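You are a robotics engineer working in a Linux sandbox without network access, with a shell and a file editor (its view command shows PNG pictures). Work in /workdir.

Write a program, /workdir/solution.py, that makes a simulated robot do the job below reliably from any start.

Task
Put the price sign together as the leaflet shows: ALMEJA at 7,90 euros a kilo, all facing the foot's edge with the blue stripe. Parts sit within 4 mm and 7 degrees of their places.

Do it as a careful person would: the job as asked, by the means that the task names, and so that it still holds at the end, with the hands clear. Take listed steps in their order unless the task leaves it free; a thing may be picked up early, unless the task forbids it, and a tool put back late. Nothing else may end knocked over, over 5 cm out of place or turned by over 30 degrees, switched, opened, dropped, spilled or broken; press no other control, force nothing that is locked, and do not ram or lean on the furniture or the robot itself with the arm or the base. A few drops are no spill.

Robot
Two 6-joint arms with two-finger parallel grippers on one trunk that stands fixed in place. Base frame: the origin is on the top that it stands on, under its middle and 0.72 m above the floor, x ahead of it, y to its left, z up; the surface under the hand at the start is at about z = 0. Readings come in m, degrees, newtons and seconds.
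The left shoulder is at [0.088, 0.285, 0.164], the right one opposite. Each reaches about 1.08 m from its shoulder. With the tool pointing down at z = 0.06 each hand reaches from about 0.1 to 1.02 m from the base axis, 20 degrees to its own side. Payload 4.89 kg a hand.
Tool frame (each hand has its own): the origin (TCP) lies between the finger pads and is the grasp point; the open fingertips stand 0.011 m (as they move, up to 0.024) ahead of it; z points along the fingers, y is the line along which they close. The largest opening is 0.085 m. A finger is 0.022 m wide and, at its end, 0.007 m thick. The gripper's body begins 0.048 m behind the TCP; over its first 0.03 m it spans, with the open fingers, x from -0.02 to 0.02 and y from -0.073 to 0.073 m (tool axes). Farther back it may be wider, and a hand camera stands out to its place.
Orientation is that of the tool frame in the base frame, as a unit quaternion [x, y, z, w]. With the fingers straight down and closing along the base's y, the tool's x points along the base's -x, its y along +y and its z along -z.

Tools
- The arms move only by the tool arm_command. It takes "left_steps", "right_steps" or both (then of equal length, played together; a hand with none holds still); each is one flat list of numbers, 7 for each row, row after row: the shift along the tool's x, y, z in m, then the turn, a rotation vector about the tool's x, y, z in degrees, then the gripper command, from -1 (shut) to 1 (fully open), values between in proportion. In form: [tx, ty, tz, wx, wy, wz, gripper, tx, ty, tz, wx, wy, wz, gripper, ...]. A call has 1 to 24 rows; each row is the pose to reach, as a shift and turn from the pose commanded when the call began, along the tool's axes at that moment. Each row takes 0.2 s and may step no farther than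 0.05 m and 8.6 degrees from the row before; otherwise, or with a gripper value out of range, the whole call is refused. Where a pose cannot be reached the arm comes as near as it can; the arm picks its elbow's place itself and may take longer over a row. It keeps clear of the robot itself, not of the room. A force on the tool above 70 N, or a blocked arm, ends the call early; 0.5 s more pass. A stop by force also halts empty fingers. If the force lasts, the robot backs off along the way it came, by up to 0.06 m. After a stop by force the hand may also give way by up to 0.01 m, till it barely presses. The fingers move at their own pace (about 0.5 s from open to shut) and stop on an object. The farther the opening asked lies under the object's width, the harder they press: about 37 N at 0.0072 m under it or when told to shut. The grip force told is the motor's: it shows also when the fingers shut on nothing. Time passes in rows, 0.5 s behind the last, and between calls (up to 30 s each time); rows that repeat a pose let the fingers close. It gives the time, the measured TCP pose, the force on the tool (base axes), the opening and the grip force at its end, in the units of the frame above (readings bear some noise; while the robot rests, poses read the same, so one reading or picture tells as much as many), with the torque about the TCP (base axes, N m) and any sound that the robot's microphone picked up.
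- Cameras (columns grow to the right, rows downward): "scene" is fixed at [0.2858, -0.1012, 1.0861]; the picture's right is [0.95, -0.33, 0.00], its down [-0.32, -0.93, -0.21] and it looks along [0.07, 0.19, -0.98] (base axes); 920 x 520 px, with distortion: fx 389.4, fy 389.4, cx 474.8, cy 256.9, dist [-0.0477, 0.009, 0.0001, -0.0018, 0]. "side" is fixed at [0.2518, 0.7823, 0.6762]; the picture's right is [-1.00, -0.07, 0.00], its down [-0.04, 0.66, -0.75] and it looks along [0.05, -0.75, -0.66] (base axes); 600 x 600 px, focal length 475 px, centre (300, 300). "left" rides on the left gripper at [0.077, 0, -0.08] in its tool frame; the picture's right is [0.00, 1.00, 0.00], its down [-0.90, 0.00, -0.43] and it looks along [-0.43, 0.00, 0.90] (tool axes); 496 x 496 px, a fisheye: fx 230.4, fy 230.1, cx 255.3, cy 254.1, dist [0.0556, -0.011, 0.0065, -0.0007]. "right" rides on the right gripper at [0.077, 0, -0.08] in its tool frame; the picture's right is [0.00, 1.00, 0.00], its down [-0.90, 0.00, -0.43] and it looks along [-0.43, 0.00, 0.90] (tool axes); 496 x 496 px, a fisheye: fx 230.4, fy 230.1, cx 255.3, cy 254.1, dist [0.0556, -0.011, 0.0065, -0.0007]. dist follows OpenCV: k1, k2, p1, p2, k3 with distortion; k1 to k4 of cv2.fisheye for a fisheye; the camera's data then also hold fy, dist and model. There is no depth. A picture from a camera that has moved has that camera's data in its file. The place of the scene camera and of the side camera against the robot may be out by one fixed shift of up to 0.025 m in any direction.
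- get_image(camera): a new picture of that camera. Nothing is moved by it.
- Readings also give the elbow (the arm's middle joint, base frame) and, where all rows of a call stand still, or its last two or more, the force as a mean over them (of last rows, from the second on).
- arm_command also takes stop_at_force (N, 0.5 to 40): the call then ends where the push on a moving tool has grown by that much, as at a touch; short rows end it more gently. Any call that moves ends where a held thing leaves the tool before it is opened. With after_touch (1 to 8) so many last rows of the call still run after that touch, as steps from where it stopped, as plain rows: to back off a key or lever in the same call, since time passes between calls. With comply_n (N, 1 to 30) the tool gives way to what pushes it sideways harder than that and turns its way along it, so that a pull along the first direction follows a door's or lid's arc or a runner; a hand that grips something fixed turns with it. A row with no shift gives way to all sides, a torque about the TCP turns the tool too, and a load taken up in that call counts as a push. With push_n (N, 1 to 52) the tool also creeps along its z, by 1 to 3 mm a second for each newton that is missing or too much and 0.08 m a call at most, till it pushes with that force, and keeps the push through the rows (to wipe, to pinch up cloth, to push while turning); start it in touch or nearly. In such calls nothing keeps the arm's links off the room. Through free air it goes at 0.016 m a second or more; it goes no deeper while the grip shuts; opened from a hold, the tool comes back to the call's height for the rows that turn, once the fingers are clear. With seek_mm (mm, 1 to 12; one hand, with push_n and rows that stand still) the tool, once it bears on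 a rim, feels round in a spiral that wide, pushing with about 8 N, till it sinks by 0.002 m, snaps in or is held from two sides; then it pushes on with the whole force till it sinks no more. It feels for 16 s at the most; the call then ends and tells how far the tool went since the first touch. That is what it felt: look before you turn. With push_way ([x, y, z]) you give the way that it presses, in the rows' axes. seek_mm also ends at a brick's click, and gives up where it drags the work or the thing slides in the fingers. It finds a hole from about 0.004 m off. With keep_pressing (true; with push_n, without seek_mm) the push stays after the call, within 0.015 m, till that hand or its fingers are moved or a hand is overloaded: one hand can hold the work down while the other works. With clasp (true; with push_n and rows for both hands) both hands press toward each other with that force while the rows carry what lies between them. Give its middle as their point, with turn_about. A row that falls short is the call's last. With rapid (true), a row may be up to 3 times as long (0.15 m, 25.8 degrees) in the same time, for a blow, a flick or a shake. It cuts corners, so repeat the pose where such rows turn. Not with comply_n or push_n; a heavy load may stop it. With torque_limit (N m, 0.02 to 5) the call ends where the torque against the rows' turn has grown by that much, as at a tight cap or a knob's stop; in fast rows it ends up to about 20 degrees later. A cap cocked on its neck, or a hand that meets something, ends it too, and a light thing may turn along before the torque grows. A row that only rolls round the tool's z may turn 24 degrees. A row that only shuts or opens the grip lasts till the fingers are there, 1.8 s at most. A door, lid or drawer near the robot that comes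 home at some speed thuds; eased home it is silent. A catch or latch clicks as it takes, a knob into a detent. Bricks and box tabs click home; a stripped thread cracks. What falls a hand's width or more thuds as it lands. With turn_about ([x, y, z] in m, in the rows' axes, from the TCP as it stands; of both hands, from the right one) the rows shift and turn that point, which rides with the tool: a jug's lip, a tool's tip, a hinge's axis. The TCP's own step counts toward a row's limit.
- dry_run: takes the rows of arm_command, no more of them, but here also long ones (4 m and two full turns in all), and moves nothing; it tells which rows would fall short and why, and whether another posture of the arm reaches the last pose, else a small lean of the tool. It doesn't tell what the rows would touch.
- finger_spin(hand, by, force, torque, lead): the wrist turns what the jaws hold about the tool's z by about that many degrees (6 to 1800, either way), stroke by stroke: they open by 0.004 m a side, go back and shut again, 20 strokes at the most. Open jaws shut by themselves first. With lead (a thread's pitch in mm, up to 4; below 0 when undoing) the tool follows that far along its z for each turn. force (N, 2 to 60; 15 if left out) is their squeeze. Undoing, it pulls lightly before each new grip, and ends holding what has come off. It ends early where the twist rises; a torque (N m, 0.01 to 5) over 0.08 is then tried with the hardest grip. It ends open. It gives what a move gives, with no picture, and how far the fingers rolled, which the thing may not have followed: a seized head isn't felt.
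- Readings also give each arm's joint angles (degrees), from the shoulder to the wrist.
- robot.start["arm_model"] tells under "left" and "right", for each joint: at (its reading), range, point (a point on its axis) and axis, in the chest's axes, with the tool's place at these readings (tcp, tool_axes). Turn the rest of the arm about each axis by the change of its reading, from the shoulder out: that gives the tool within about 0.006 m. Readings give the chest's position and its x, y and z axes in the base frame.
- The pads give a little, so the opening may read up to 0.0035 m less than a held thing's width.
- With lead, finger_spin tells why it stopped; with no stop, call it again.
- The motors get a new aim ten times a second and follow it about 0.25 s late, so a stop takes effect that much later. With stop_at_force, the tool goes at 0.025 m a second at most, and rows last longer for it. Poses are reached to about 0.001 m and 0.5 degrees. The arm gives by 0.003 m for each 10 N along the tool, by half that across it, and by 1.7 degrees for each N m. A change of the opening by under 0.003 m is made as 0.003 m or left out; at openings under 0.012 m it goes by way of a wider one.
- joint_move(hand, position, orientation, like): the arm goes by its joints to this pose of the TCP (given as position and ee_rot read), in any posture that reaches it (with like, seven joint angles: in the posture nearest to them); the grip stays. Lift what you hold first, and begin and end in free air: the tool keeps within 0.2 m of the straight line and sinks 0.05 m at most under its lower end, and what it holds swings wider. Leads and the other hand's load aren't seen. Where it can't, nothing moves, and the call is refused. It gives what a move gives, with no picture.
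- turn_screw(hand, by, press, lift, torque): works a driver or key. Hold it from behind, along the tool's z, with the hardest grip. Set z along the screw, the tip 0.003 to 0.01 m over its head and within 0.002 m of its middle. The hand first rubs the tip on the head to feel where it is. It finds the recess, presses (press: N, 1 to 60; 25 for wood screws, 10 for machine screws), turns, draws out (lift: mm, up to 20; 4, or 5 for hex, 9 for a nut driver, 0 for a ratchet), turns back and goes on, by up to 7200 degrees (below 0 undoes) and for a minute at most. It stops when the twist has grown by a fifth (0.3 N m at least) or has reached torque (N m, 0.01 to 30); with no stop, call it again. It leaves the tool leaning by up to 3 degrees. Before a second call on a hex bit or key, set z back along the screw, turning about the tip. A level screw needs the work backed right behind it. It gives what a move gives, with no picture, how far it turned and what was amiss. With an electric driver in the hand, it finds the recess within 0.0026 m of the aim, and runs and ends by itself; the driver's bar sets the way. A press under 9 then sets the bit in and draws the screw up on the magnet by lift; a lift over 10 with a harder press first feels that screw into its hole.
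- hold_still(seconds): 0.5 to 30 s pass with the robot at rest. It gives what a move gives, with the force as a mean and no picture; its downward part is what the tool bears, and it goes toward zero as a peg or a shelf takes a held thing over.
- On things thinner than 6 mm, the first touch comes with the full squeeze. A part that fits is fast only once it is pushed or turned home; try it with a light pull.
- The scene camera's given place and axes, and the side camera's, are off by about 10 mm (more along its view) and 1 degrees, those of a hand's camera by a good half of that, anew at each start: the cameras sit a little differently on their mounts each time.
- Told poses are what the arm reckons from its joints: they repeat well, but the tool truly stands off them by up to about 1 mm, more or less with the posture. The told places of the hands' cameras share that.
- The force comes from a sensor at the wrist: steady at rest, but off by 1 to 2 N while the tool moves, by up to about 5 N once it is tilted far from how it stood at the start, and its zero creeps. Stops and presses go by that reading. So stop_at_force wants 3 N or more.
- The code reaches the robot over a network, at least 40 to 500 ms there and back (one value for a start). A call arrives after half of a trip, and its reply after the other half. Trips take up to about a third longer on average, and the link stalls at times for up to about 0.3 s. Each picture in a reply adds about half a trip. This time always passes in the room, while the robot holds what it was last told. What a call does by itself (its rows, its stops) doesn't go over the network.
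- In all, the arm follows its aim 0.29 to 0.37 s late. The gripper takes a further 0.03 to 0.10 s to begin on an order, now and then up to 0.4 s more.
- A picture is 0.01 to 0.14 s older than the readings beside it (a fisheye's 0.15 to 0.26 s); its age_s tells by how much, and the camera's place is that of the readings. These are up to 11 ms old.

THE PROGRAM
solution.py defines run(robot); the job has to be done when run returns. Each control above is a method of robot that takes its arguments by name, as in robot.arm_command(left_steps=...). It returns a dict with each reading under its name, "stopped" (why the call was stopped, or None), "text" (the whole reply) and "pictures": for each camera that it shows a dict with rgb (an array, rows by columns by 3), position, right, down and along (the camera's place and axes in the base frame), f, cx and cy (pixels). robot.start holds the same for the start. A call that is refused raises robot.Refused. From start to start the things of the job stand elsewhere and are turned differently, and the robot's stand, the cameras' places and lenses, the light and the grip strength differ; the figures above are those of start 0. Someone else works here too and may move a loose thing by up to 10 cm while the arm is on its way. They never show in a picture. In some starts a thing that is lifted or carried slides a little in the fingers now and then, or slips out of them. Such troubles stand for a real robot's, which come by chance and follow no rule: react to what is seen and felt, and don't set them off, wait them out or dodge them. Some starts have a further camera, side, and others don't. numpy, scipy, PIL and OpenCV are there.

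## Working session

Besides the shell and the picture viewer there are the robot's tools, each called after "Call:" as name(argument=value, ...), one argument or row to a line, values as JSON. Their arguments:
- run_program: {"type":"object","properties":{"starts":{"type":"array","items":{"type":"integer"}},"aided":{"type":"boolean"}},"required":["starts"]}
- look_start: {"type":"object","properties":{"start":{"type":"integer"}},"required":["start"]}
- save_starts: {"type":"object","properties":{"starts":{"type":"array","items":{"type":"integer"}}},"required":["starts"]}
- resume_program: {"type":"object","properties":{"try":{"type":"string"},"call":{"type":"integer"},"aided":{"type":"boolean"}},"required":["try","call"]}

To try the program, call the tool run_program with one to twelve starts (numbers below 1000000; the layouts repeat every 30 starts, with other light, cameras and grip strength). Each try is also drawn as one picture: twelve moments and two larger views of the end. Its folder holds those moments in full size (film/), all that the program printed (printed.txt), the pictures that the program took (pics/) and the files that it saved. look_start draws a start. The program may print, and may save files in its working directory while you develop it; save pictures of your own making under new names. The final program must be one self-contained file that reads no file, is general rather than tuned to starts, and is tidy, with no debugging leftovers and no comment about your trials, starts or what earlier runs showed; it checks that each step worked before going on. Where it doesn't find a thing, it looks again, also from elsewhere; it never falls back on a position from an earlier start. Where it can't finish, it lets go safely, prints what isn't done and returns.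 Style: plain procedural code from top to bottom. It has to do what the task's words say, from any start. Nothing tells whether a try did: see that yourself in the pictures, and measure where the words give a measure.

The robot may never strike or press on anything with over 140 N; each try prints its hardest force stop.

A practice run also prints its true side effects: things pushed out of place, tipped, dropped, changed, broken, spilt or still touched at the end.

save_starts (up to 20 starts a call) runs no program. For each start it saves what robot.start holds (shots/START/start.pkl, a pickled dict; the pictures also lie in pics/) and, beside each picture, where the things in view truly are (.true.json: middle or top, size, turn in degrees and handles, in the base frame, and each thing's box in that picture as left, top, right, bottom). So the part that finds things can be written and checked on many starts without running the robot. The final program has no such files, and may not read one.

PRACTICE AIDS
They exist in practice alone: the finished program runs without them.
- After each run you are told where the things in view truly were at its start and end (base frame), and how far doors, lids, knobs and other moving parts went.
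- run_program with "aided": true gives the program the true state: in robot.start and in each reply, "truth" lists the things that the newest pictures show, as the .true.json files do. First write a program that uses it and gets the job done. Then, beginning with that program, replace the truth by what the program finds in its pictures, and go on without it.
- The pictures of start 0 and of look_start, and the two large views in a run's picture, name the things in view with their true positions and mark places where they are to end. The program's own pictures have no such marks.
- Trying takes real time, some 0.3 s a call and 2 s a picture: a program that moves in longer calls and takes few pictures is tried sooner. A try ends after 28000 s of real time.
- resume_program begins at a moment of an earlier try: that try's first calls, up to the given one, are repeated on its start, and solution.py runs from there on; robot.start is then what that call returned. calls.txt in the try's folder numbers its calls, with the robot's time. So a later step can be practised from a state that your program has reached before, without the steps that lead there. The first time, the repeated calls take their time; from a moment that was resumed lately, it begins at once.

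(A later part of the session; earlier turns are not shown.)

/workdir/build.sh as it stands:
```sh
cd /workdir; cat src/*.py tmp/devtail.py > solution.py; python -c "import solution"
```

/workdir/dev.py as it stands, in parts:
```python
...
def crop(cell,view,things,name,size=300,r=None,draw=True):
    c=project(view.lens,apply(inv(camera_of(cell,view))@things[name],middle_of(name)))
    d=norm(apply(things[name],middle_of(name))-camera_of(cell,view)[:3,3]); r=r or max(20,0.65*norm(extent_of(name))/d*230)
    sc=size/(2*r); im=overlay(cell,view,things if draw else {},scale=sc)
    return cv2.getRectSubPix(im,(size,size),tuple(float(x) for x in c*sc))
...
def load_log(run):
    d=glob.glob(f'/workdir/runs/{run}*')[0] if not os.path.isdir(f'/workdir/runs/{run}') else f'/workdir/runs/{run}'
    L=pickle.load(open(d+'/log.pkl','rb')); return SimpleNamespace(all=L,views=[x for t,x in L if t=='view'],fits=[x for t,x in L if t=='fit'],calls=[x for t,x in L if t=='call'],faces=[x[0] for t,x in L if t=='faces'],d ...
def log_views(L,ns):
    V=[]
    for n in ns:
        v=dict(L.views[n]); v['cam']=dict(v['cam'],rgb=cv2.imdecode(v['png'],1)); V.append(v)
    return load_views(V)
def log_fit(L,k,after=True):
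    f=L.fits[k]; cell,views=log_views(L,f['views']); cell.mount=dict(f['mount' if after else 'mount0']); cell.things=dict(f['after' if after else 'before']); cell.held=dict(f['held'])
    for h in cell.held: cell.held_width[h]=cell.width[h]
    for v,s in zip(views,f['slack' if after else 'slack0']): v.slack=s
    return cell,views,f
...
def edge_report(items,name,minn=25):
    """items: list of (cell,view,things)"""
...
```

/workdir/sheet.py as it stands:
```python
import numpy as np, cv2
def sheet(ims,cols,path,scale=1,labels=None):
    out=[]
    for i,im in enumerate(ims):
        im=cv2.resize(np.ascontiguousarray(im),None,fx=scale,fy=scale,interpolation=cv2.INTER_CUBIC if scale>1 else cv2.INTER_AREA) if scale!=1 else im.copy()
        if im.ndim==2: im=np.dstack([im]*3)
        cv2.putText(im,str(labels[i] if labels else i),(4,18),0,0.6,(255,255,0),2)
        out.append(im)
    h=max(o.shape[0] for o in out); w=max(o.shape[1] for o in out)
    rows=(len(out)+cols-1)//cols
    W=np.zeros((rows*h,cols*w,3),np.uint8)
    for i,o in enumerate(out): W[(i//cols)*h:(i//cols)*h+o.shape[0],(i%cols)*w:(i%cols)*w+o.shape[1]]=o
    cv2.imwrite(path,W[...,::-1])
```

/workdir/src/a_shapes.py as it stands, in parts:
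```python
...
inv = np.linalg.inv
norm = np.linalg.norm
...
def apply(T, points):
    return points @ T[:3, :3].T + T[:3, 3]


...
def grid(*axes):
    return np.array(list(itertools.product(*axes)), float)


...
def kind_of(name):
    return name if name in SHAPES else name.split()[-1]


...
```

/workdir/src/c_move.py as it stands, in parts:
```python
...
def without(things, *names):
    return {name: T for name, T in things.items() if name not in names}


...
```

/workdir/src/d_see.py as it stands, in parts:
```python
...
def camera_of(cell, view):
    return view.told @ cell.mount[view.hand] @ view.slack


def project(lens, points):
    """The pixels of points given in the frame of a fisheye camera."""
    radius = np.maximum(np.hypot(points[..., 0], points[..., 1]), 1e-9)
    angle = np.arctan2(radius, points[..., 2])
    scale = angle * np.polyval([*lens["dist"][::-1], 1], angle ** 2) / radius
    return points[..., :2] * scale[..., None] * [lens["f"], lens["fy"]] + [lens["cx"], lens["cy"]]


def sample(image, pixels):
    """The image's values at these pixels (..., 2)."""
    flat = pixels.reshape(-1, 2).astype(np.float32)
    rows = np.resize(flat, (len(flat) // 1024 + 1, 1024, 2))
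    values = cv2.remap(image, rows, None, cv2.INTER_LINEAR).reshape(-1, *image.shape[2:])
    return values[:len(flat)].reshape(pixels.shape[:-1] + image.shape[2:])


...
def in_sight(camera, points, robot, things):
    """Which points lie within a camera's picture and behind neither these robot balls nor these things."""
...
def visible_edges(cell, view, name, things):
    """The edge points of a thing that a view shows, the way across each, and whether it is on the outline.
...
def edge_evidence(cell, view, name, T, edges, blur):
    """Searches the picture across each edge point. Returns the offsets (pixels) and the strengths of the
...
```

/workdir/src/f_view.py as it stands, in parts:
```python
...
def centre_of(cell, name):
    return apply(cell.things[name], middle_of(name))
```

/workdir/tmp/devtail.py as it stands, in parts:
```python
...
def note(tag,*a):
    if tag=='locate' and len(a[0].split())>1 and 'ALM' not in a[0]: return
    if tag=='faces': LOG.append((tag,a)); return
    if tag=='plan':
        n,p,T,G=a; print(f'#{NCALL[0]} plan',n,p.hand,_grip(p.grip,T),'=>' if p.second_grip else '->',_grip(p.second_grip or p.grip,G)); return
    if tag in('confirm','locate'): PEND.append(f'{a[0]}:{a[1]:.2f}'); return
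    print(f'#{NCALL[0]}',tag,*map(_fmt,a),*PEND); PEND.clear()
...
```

View /workdir/runs/011_start4/film.png

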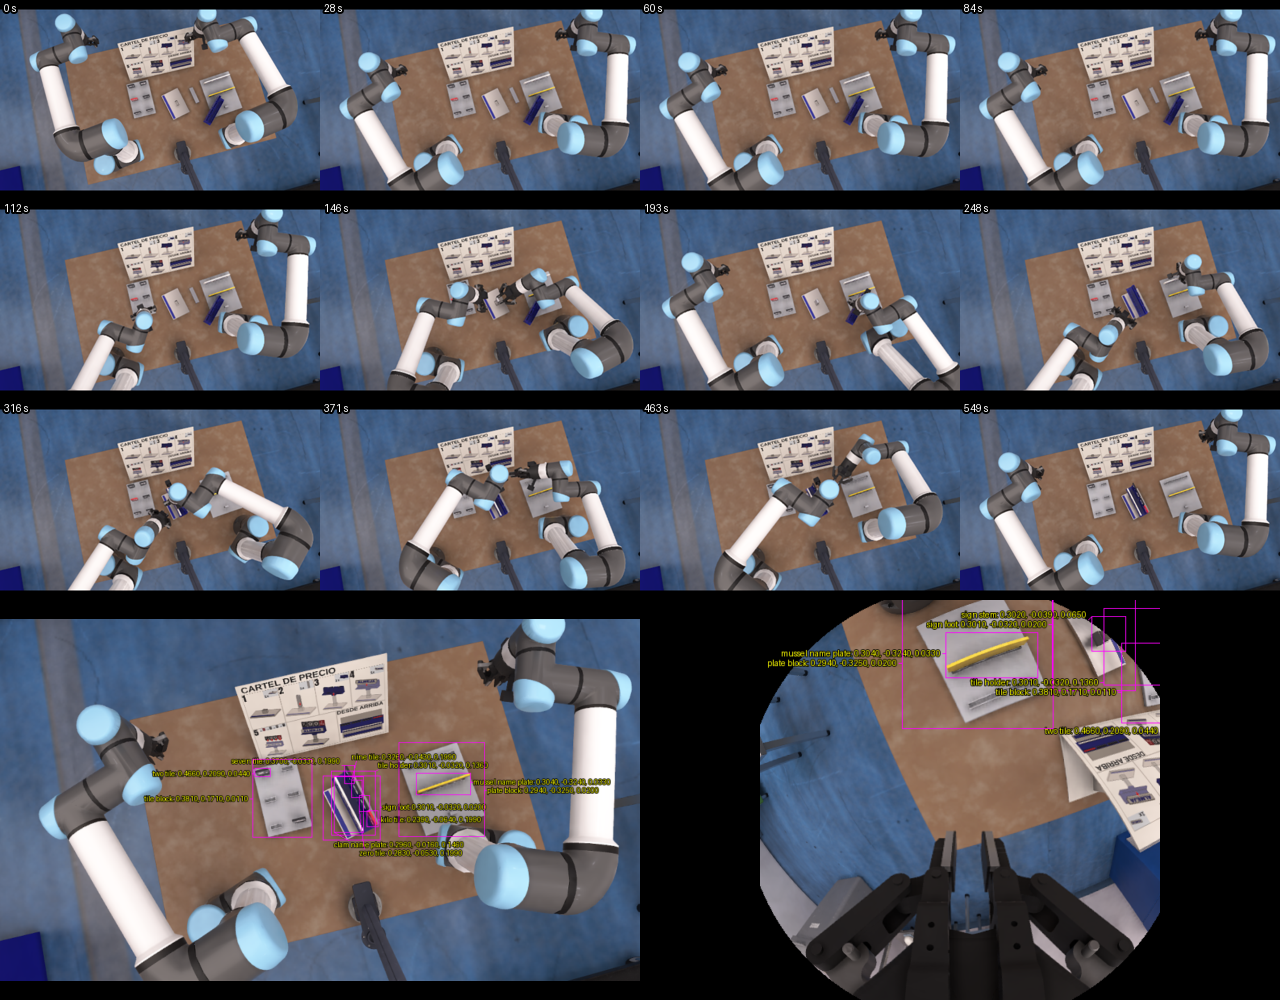

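```bash
cd /workdir
mkdir -p bak && cp -r src bak/src_011; python - <<'E'
import pickle,sys
sys.path.insert(0,'/workdir')
from dev import *
L=load_log('011')
T={}
for c in L.calls:
    if c['truth']:
        for t in c['truth']: T[t['name']]=t
for t in T.values(): print(t)
E
```

```text
{'name': 'sign foot', 'centre': [0.301, -0.032, 0.02], 'size': [0.17, 0.115, 0.04], 'yaw': -167.0, 'tilt': 0, 'foot_top_z': [0.0, 0.04]}
{'name': 'sign stem', 'centre': [0.302, -0.039, 0.065], 'size': [0.024, 0.012, 0.105], 'yaw': 13.0, 'tilt': 180, 'foot_top_z': [0.012, 0.117]}
{'name': 'tile holder', 'centre': [0.301, -0.032, 0.136], 'size': [0.182, 0.048, 0.086], 'yaw': -167.0, 'tilt': 0, 'foot_top_z': [0.093, 0.179]}
{'name': 'clam name plate', 'centre': [0.296, -0.016, 0.146], 'size': [0.17, 0.006, 0.046], 'yaw': -167.0, 'tilt': 0, 'foot_top_z': [0.123, 0.169]}
{'name': 'seven tile', 'centre': [0.37, -0.033, 0.199], 'size': [0.041, 0.006, 0.065], 'yaw': -166.0, 'tilt': 0, 'foot_top_z': [0.167, 0.232]}
{'name': 'nine tile', 'centre': [0.326, -0.043, 0.199], 'size': [0.041, 0.006, 0.065], 'yaw': -166.0, 'tilt': 0, 'foot_top_z': [0.167, 0.232]}
{'name': 'zero tile', 'centre': [0.283, -0.053, 0.199], 'size': [0.041, 0.006, 0.065], 'yaw': -166.0, 'tilt': 0, 'foot_top_z': [0.167, 0.232]}
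{'name': 'kilo tile', 'centre': [0.239, -0.064, 0.199], 'size': [0.041, 0.006, 0.065], 'yaw': -166.0, 'tilt': 0, 'foot_top_z': [0.167, 0.232]}
{'name': 'mussel name plate', 'centre': [0.304, -0.324, 0.033], 'size': [0.17, 0.006, 0.046], 'yaw': -85.0, 'tilt': 0, 'foot_top_z': [0.01, 0.056]}
{'name': 'plate block', 'centre': [0.294, -0.325, 0.02], 'size': [0.2, 0.25, 0.04], 'yaw': -85.0, 'tilt': 0, 'foot_top_z': [0.0, 0.04]}
{'name': 'two tile', 'centre': [0.466, 0.209, 0.044], 'size': [0.041, 0.006, 0.065], 'yaw': -89.0, 'tilt': 0, 'foot_top_z': [0.012, 0.077]}
{'name': 'leaflet', 'centre': [0.605, 0.003, 0.133], 'size': [0.42, 0.193, 0.265], 'yaw': -90.0, 'tilt': 0, 'foot_top_z': [0.0, 0.265]}
{'name': 'tile block', 'centre': [0.381, 0.171, 0.011], 'size': [0.14, 0.22, 0.021], 'yaw': -89.0, 'tilt': 0, 'foot_top_z': [0.0, 0.021]}
{'name': 'four tile', 'centre': [0.297, 0.133, 0.044], 'size': [0.041, 0.006, 0.065], 'yaw': -89.0, 'tilt': 0, 'foot_top_z': [0.012, 0.077]}
```

```bash
cd /workdir && cat > s12.py <<'E'
from dev import *
L=load_log('011')
V=pickle.load(open('runs/005_start5/views.pkl','rb')); print([v['tag'] for v in V])
cell,views,f=log_fit(L,1)
# rectify the leaflet from the best views
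def rectify(cell,v,T,xr,zr,y,res):
    P=apply(T,grid(np.arange(zr[1],zr[0],-res),[y],np.arange(xr[0],xr[1],res))[:,::-1]); n=len(np.arange(zr[1],zr[0],-res))
    return sample(v.lens['rgb'],project(v.lens,apply(inv(camera_of(cell,v)),P)).reshape(n,-1,2))
best=[]
_,allv=log_views(L,range(len(L.views)))
P=apply(cell.things['leaflet'],grid(np.linspace(-.2,.0,8),[-0.002],np.linspace(.13,.27,6)))
for i,v in enumerate(allv):
    c=camera_of(cell,v); s=in_sight(c,P,v.robot,{}); uv=project(v.lens,apply(inv(c),P)).astype(np.float32)
    best.append((s.mean()**3*cv2.contourArea(cv2.convexHull(uv)),i))
i=max(best)[1]; a=rectify(cell,allv[i],cell.things['leaflet'],(-.21,.21),(0,.297),-0.001,0.0005)
ims=[]
for k in (3,5,6):
    c2,vs,f=log_fit(L,k); ims+=[crop(c2,v,c2.things,'stem',297,None,False) for v in vs]
W=np.zeros((594,840+297*3,3),np.uint8); W[:a.shape[0],:a.shape[1]]=a[:594,:840]
for j,im in enumerate(ims[:6]): W[(j//3)*297:(j//3+1)*297,840+(j%3)*297:840+(j%3+1)*297]=im
cv2.imwrite('tmp/s.png',W[...,::-1])
E
OMP_NUM_THREADS=1 python s12.py; grep "sign stem" all_truth.txt | awk '{print $9}' | tr '\n' ' '
```

```text
['holder', 'holder', 'holder', 'holder', 'holder', 'holder', 'holder', 'holder', 'holder', 'holder', 'holder', 'holder', 'holder', 'holder', 'holder', 'holder', 'holder', 'holder', 'sign stem', 'sign stem', 'sign stem', 'sign foot', 'sign foot', 'sign foot', 'clam name plate', 'clam name plate', 'clam name plate', 'tiles', 'tiles', 'tiles', 'tiles', 'tiles', 'leaflet', 'leaflet', 'leaflet', 'leaflet', 'leaflet']
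-124.0 -87.0 -115.0 -94.0 -79.0 -69.0 -103.0 -105.0 -95.0 -92.0 -98.0 -90.0 -89.0 -78.0 -100.0 -121.0 -81.0 -87.0 -87.0 -118.0 -89.0 -78.0 -90.0 -100.0 -93.0 -93.0 -75.0 -82.0 -105.0 -80.0 
```

View /workdir/tmp/s.png

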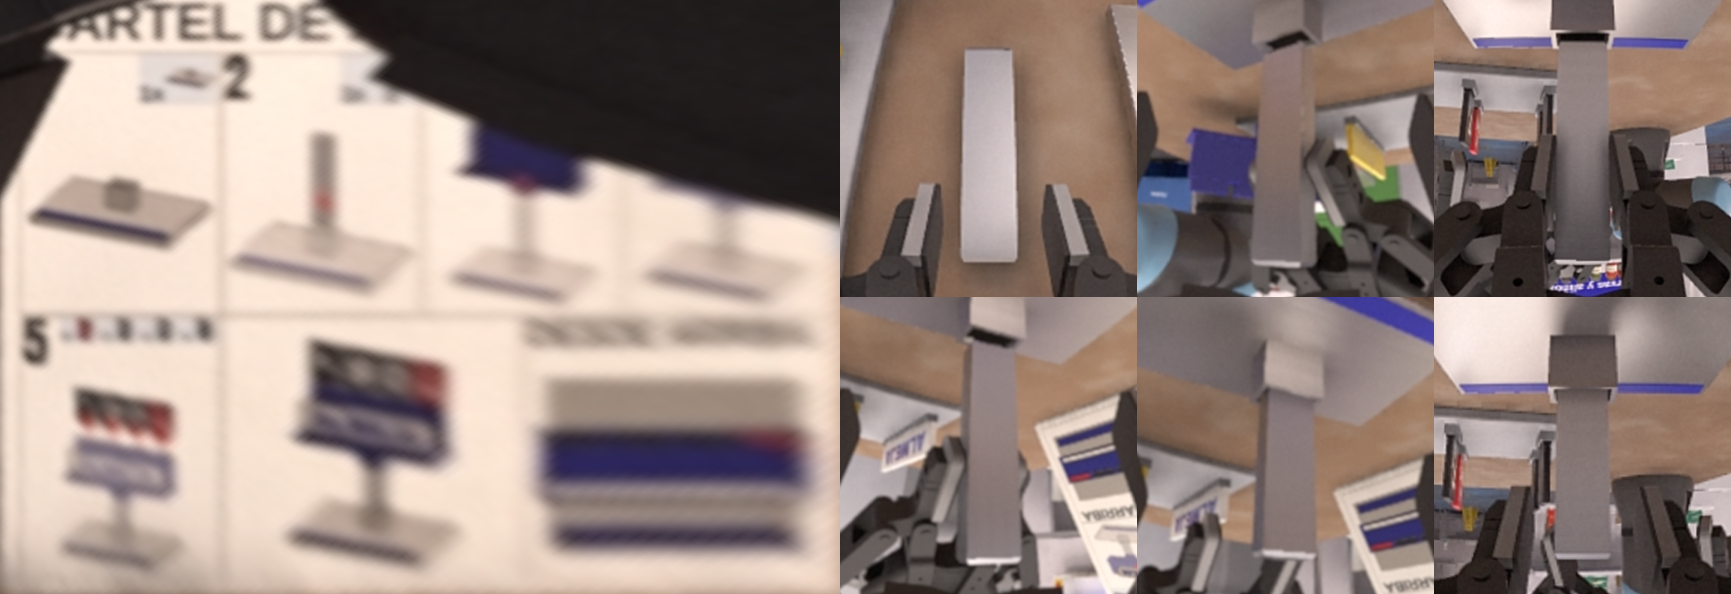

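```bash
cd /workdir && cat > s13.py <<'E'
from dev import *
runs=sys.argv[1].split(',')
items={}
for r in runs:
    L=load_log(r)
    for k,f in enumerate(L.fits):
        if f['mount0']['left'] is not None and len(f['views'])<=4:
            cell,views,f=log_fit(L,k)
            for n in f['leeways']:
                if 'unread' in n: continue
                for v in views:
                    d=norm(centre_of(cell,n)-camera_of(cell,v)[:3,3])
                    if d<0.25: items.setdefault(kind_of(n),[]).append((cell,v,{**without(cell.things,n),'x '+n if False else n:cell.things[n]},n))
for kind in sys.argv[2].split(','):
    print(kind,len(items[kind]))
    names={i[3] for i in items[kind]}
    G=[]
    import dev
    # pool the parts of one kind under one name each time
    allG={}
    for cell,v,things,n in items[kind]:
        e=visible_edges(cell,v,n,things)
        if len(e[0])<6: continue
        f,s,bt,_=edge_evidence(cell,v,n,things[n],e,1.2)
        for p,a,fi,si,j in zip(e[0],e[1],f,s,bt[:,:3]):
            ax=int(np.argmax(a)); q=p.copy()
            if kind=='holder' and p[2]>0.072 and ax!=0: q[0]=abs((p[0]+0.09)%0.045-0.0225); j=j*[np.sign((p[0]+0.09)%0.045-0.0225),1,1]
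            elif ax!=0: j=j*[np.sign(p[0]),1,1]; q[0]=abs(p[0])
            k=tuple(['xyz'[ax]]+[float(round(q[i]*1000,1)) for i in range(3) if i!=ax])
            allG.setdefault(k,[]).append((fi,si,np.delete(j,ax)))
    for k in sorted(allG):
        F,S,J=map(np.array,zip(*allG[k])); d=np.zeros(2)
        if len(F)<40: continue
        for b in (1.2,1.2,1,0.8,0.6,0.5,0.5):
            c=S*np.exp(-0.5*((F-(J@d)[:,None])/b)**2); w=1/(c.sum(1)+0.08)
            A=J.T@(J*(w*c.sum(1))[:,None])+np.eye(2)*1e6; d=np.linalg.solve(A,J.T@(w*(c*F).sum(1)))
        sd=np.sqrt(np.diag(np.linalg.inv(A)))*1000
        if sd.max()<0.16: print('  ',k[0],k[1:],'->',np.round(np.array(k[1:])+d*1000,1),len(F),round(float((c.sum(1)>0.15).mean()),1))
E
OMP_NUM_THREADS=1 python s13.py 011 foot,holder,tile,plate
```

```text
foot 7
   x (-57.3, 12.0) -> [-57.2  11.3] 550 0.9
   x (-53.5, 12.4) -> [-53.4  12.9] 515 1.0
   x (-53.5, 12.5) -> [-53.4  12.8] 515 0.9
   x (-39.5, 12.4) -> [-39.5  12.4] 515 1.0
   x (-39.5, 12.5) -> [-39.5  12.4] 515 1.0
   x (57.3, 12.0) -> [57.  11.8] 501 0.8
   y (84.7, 12.0) -> [84.9 11.4] 812 0.9
holder 32
   x (-24.0, 29.3) -> [-24.5  28.7] 198 0.5
   x (-22.3, 40.7) -> [-23.   41.7] 218 0.6
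   x (-20.7, 40.7) -> [-21.8  40.8] 247 0.7
   x (-12.3, 40.7) -> [-12.6  42.1] 361 0.6
   x (-10.7, 40.7) -> [-10.6  40.8] 361 0.5
   x (10.2, 73.0) -> [10.2 72.8] 158 0.4
   x (10.3, 86.0) -> [10.4 85.7] 394 0.5
   x (12.0, 86.0) -> [12.  86.1] 263 0.7
   x (21.4, 86.0) -> [21.4 86.1] 393 0.6
   x (23.1, 86.0) -> [23.  85.9] 492 0.8
   y (16.8, 86.0) -> [16.9 86.5] 204 0.6
   y (18.5, 86.0) -> [18.6 86. ] 129 0.7
   z (18.5, 10.3) -> [18.3 10.5] 189 0.6
   z (18.5, 23.1) -> [18.5 23.1] 182 0.8
tile 71
   x (-3.0, 65.0) -> [-3.  64.9] 961 0.7
   x (3.0, 0.0) -> [3.1 0. ] 413 1.0
   x (3.0, 13.0) -> [ 3.  12.9] 293 0.8
   x (3.0, 65.0) -> [ 3. 65.] 969 0.9
   y (20.5, 65.0) -> [20.5 65. ] 328 0.6
   z (15.0, -3.0) -> [14.7 -2.8] 99 0.7
   z (15.0, 3.0) -> [14.9  3. ] 423 0.7
   z (20.5, -3.0) -> [20.4 -3. ] 1331 0.8
   z (20.5, 3.0) -> [20.5  2.9] 2681 0.8
plate 27
   x (-3.0, 0.0) -> [-3.  -0.3] 493 1.0
   x (-3.0, 46.0) -> [-3.2 45.8] 1302 0.9
   x (3.0, 46.0) -> [ 3.2 46.2] 1382 1.0
   z (85.0, -3.0) -> [85.3 -3. ] 270 0.9
   z (85.0, 3.0) -> [85.  3.] 246 0.8
```

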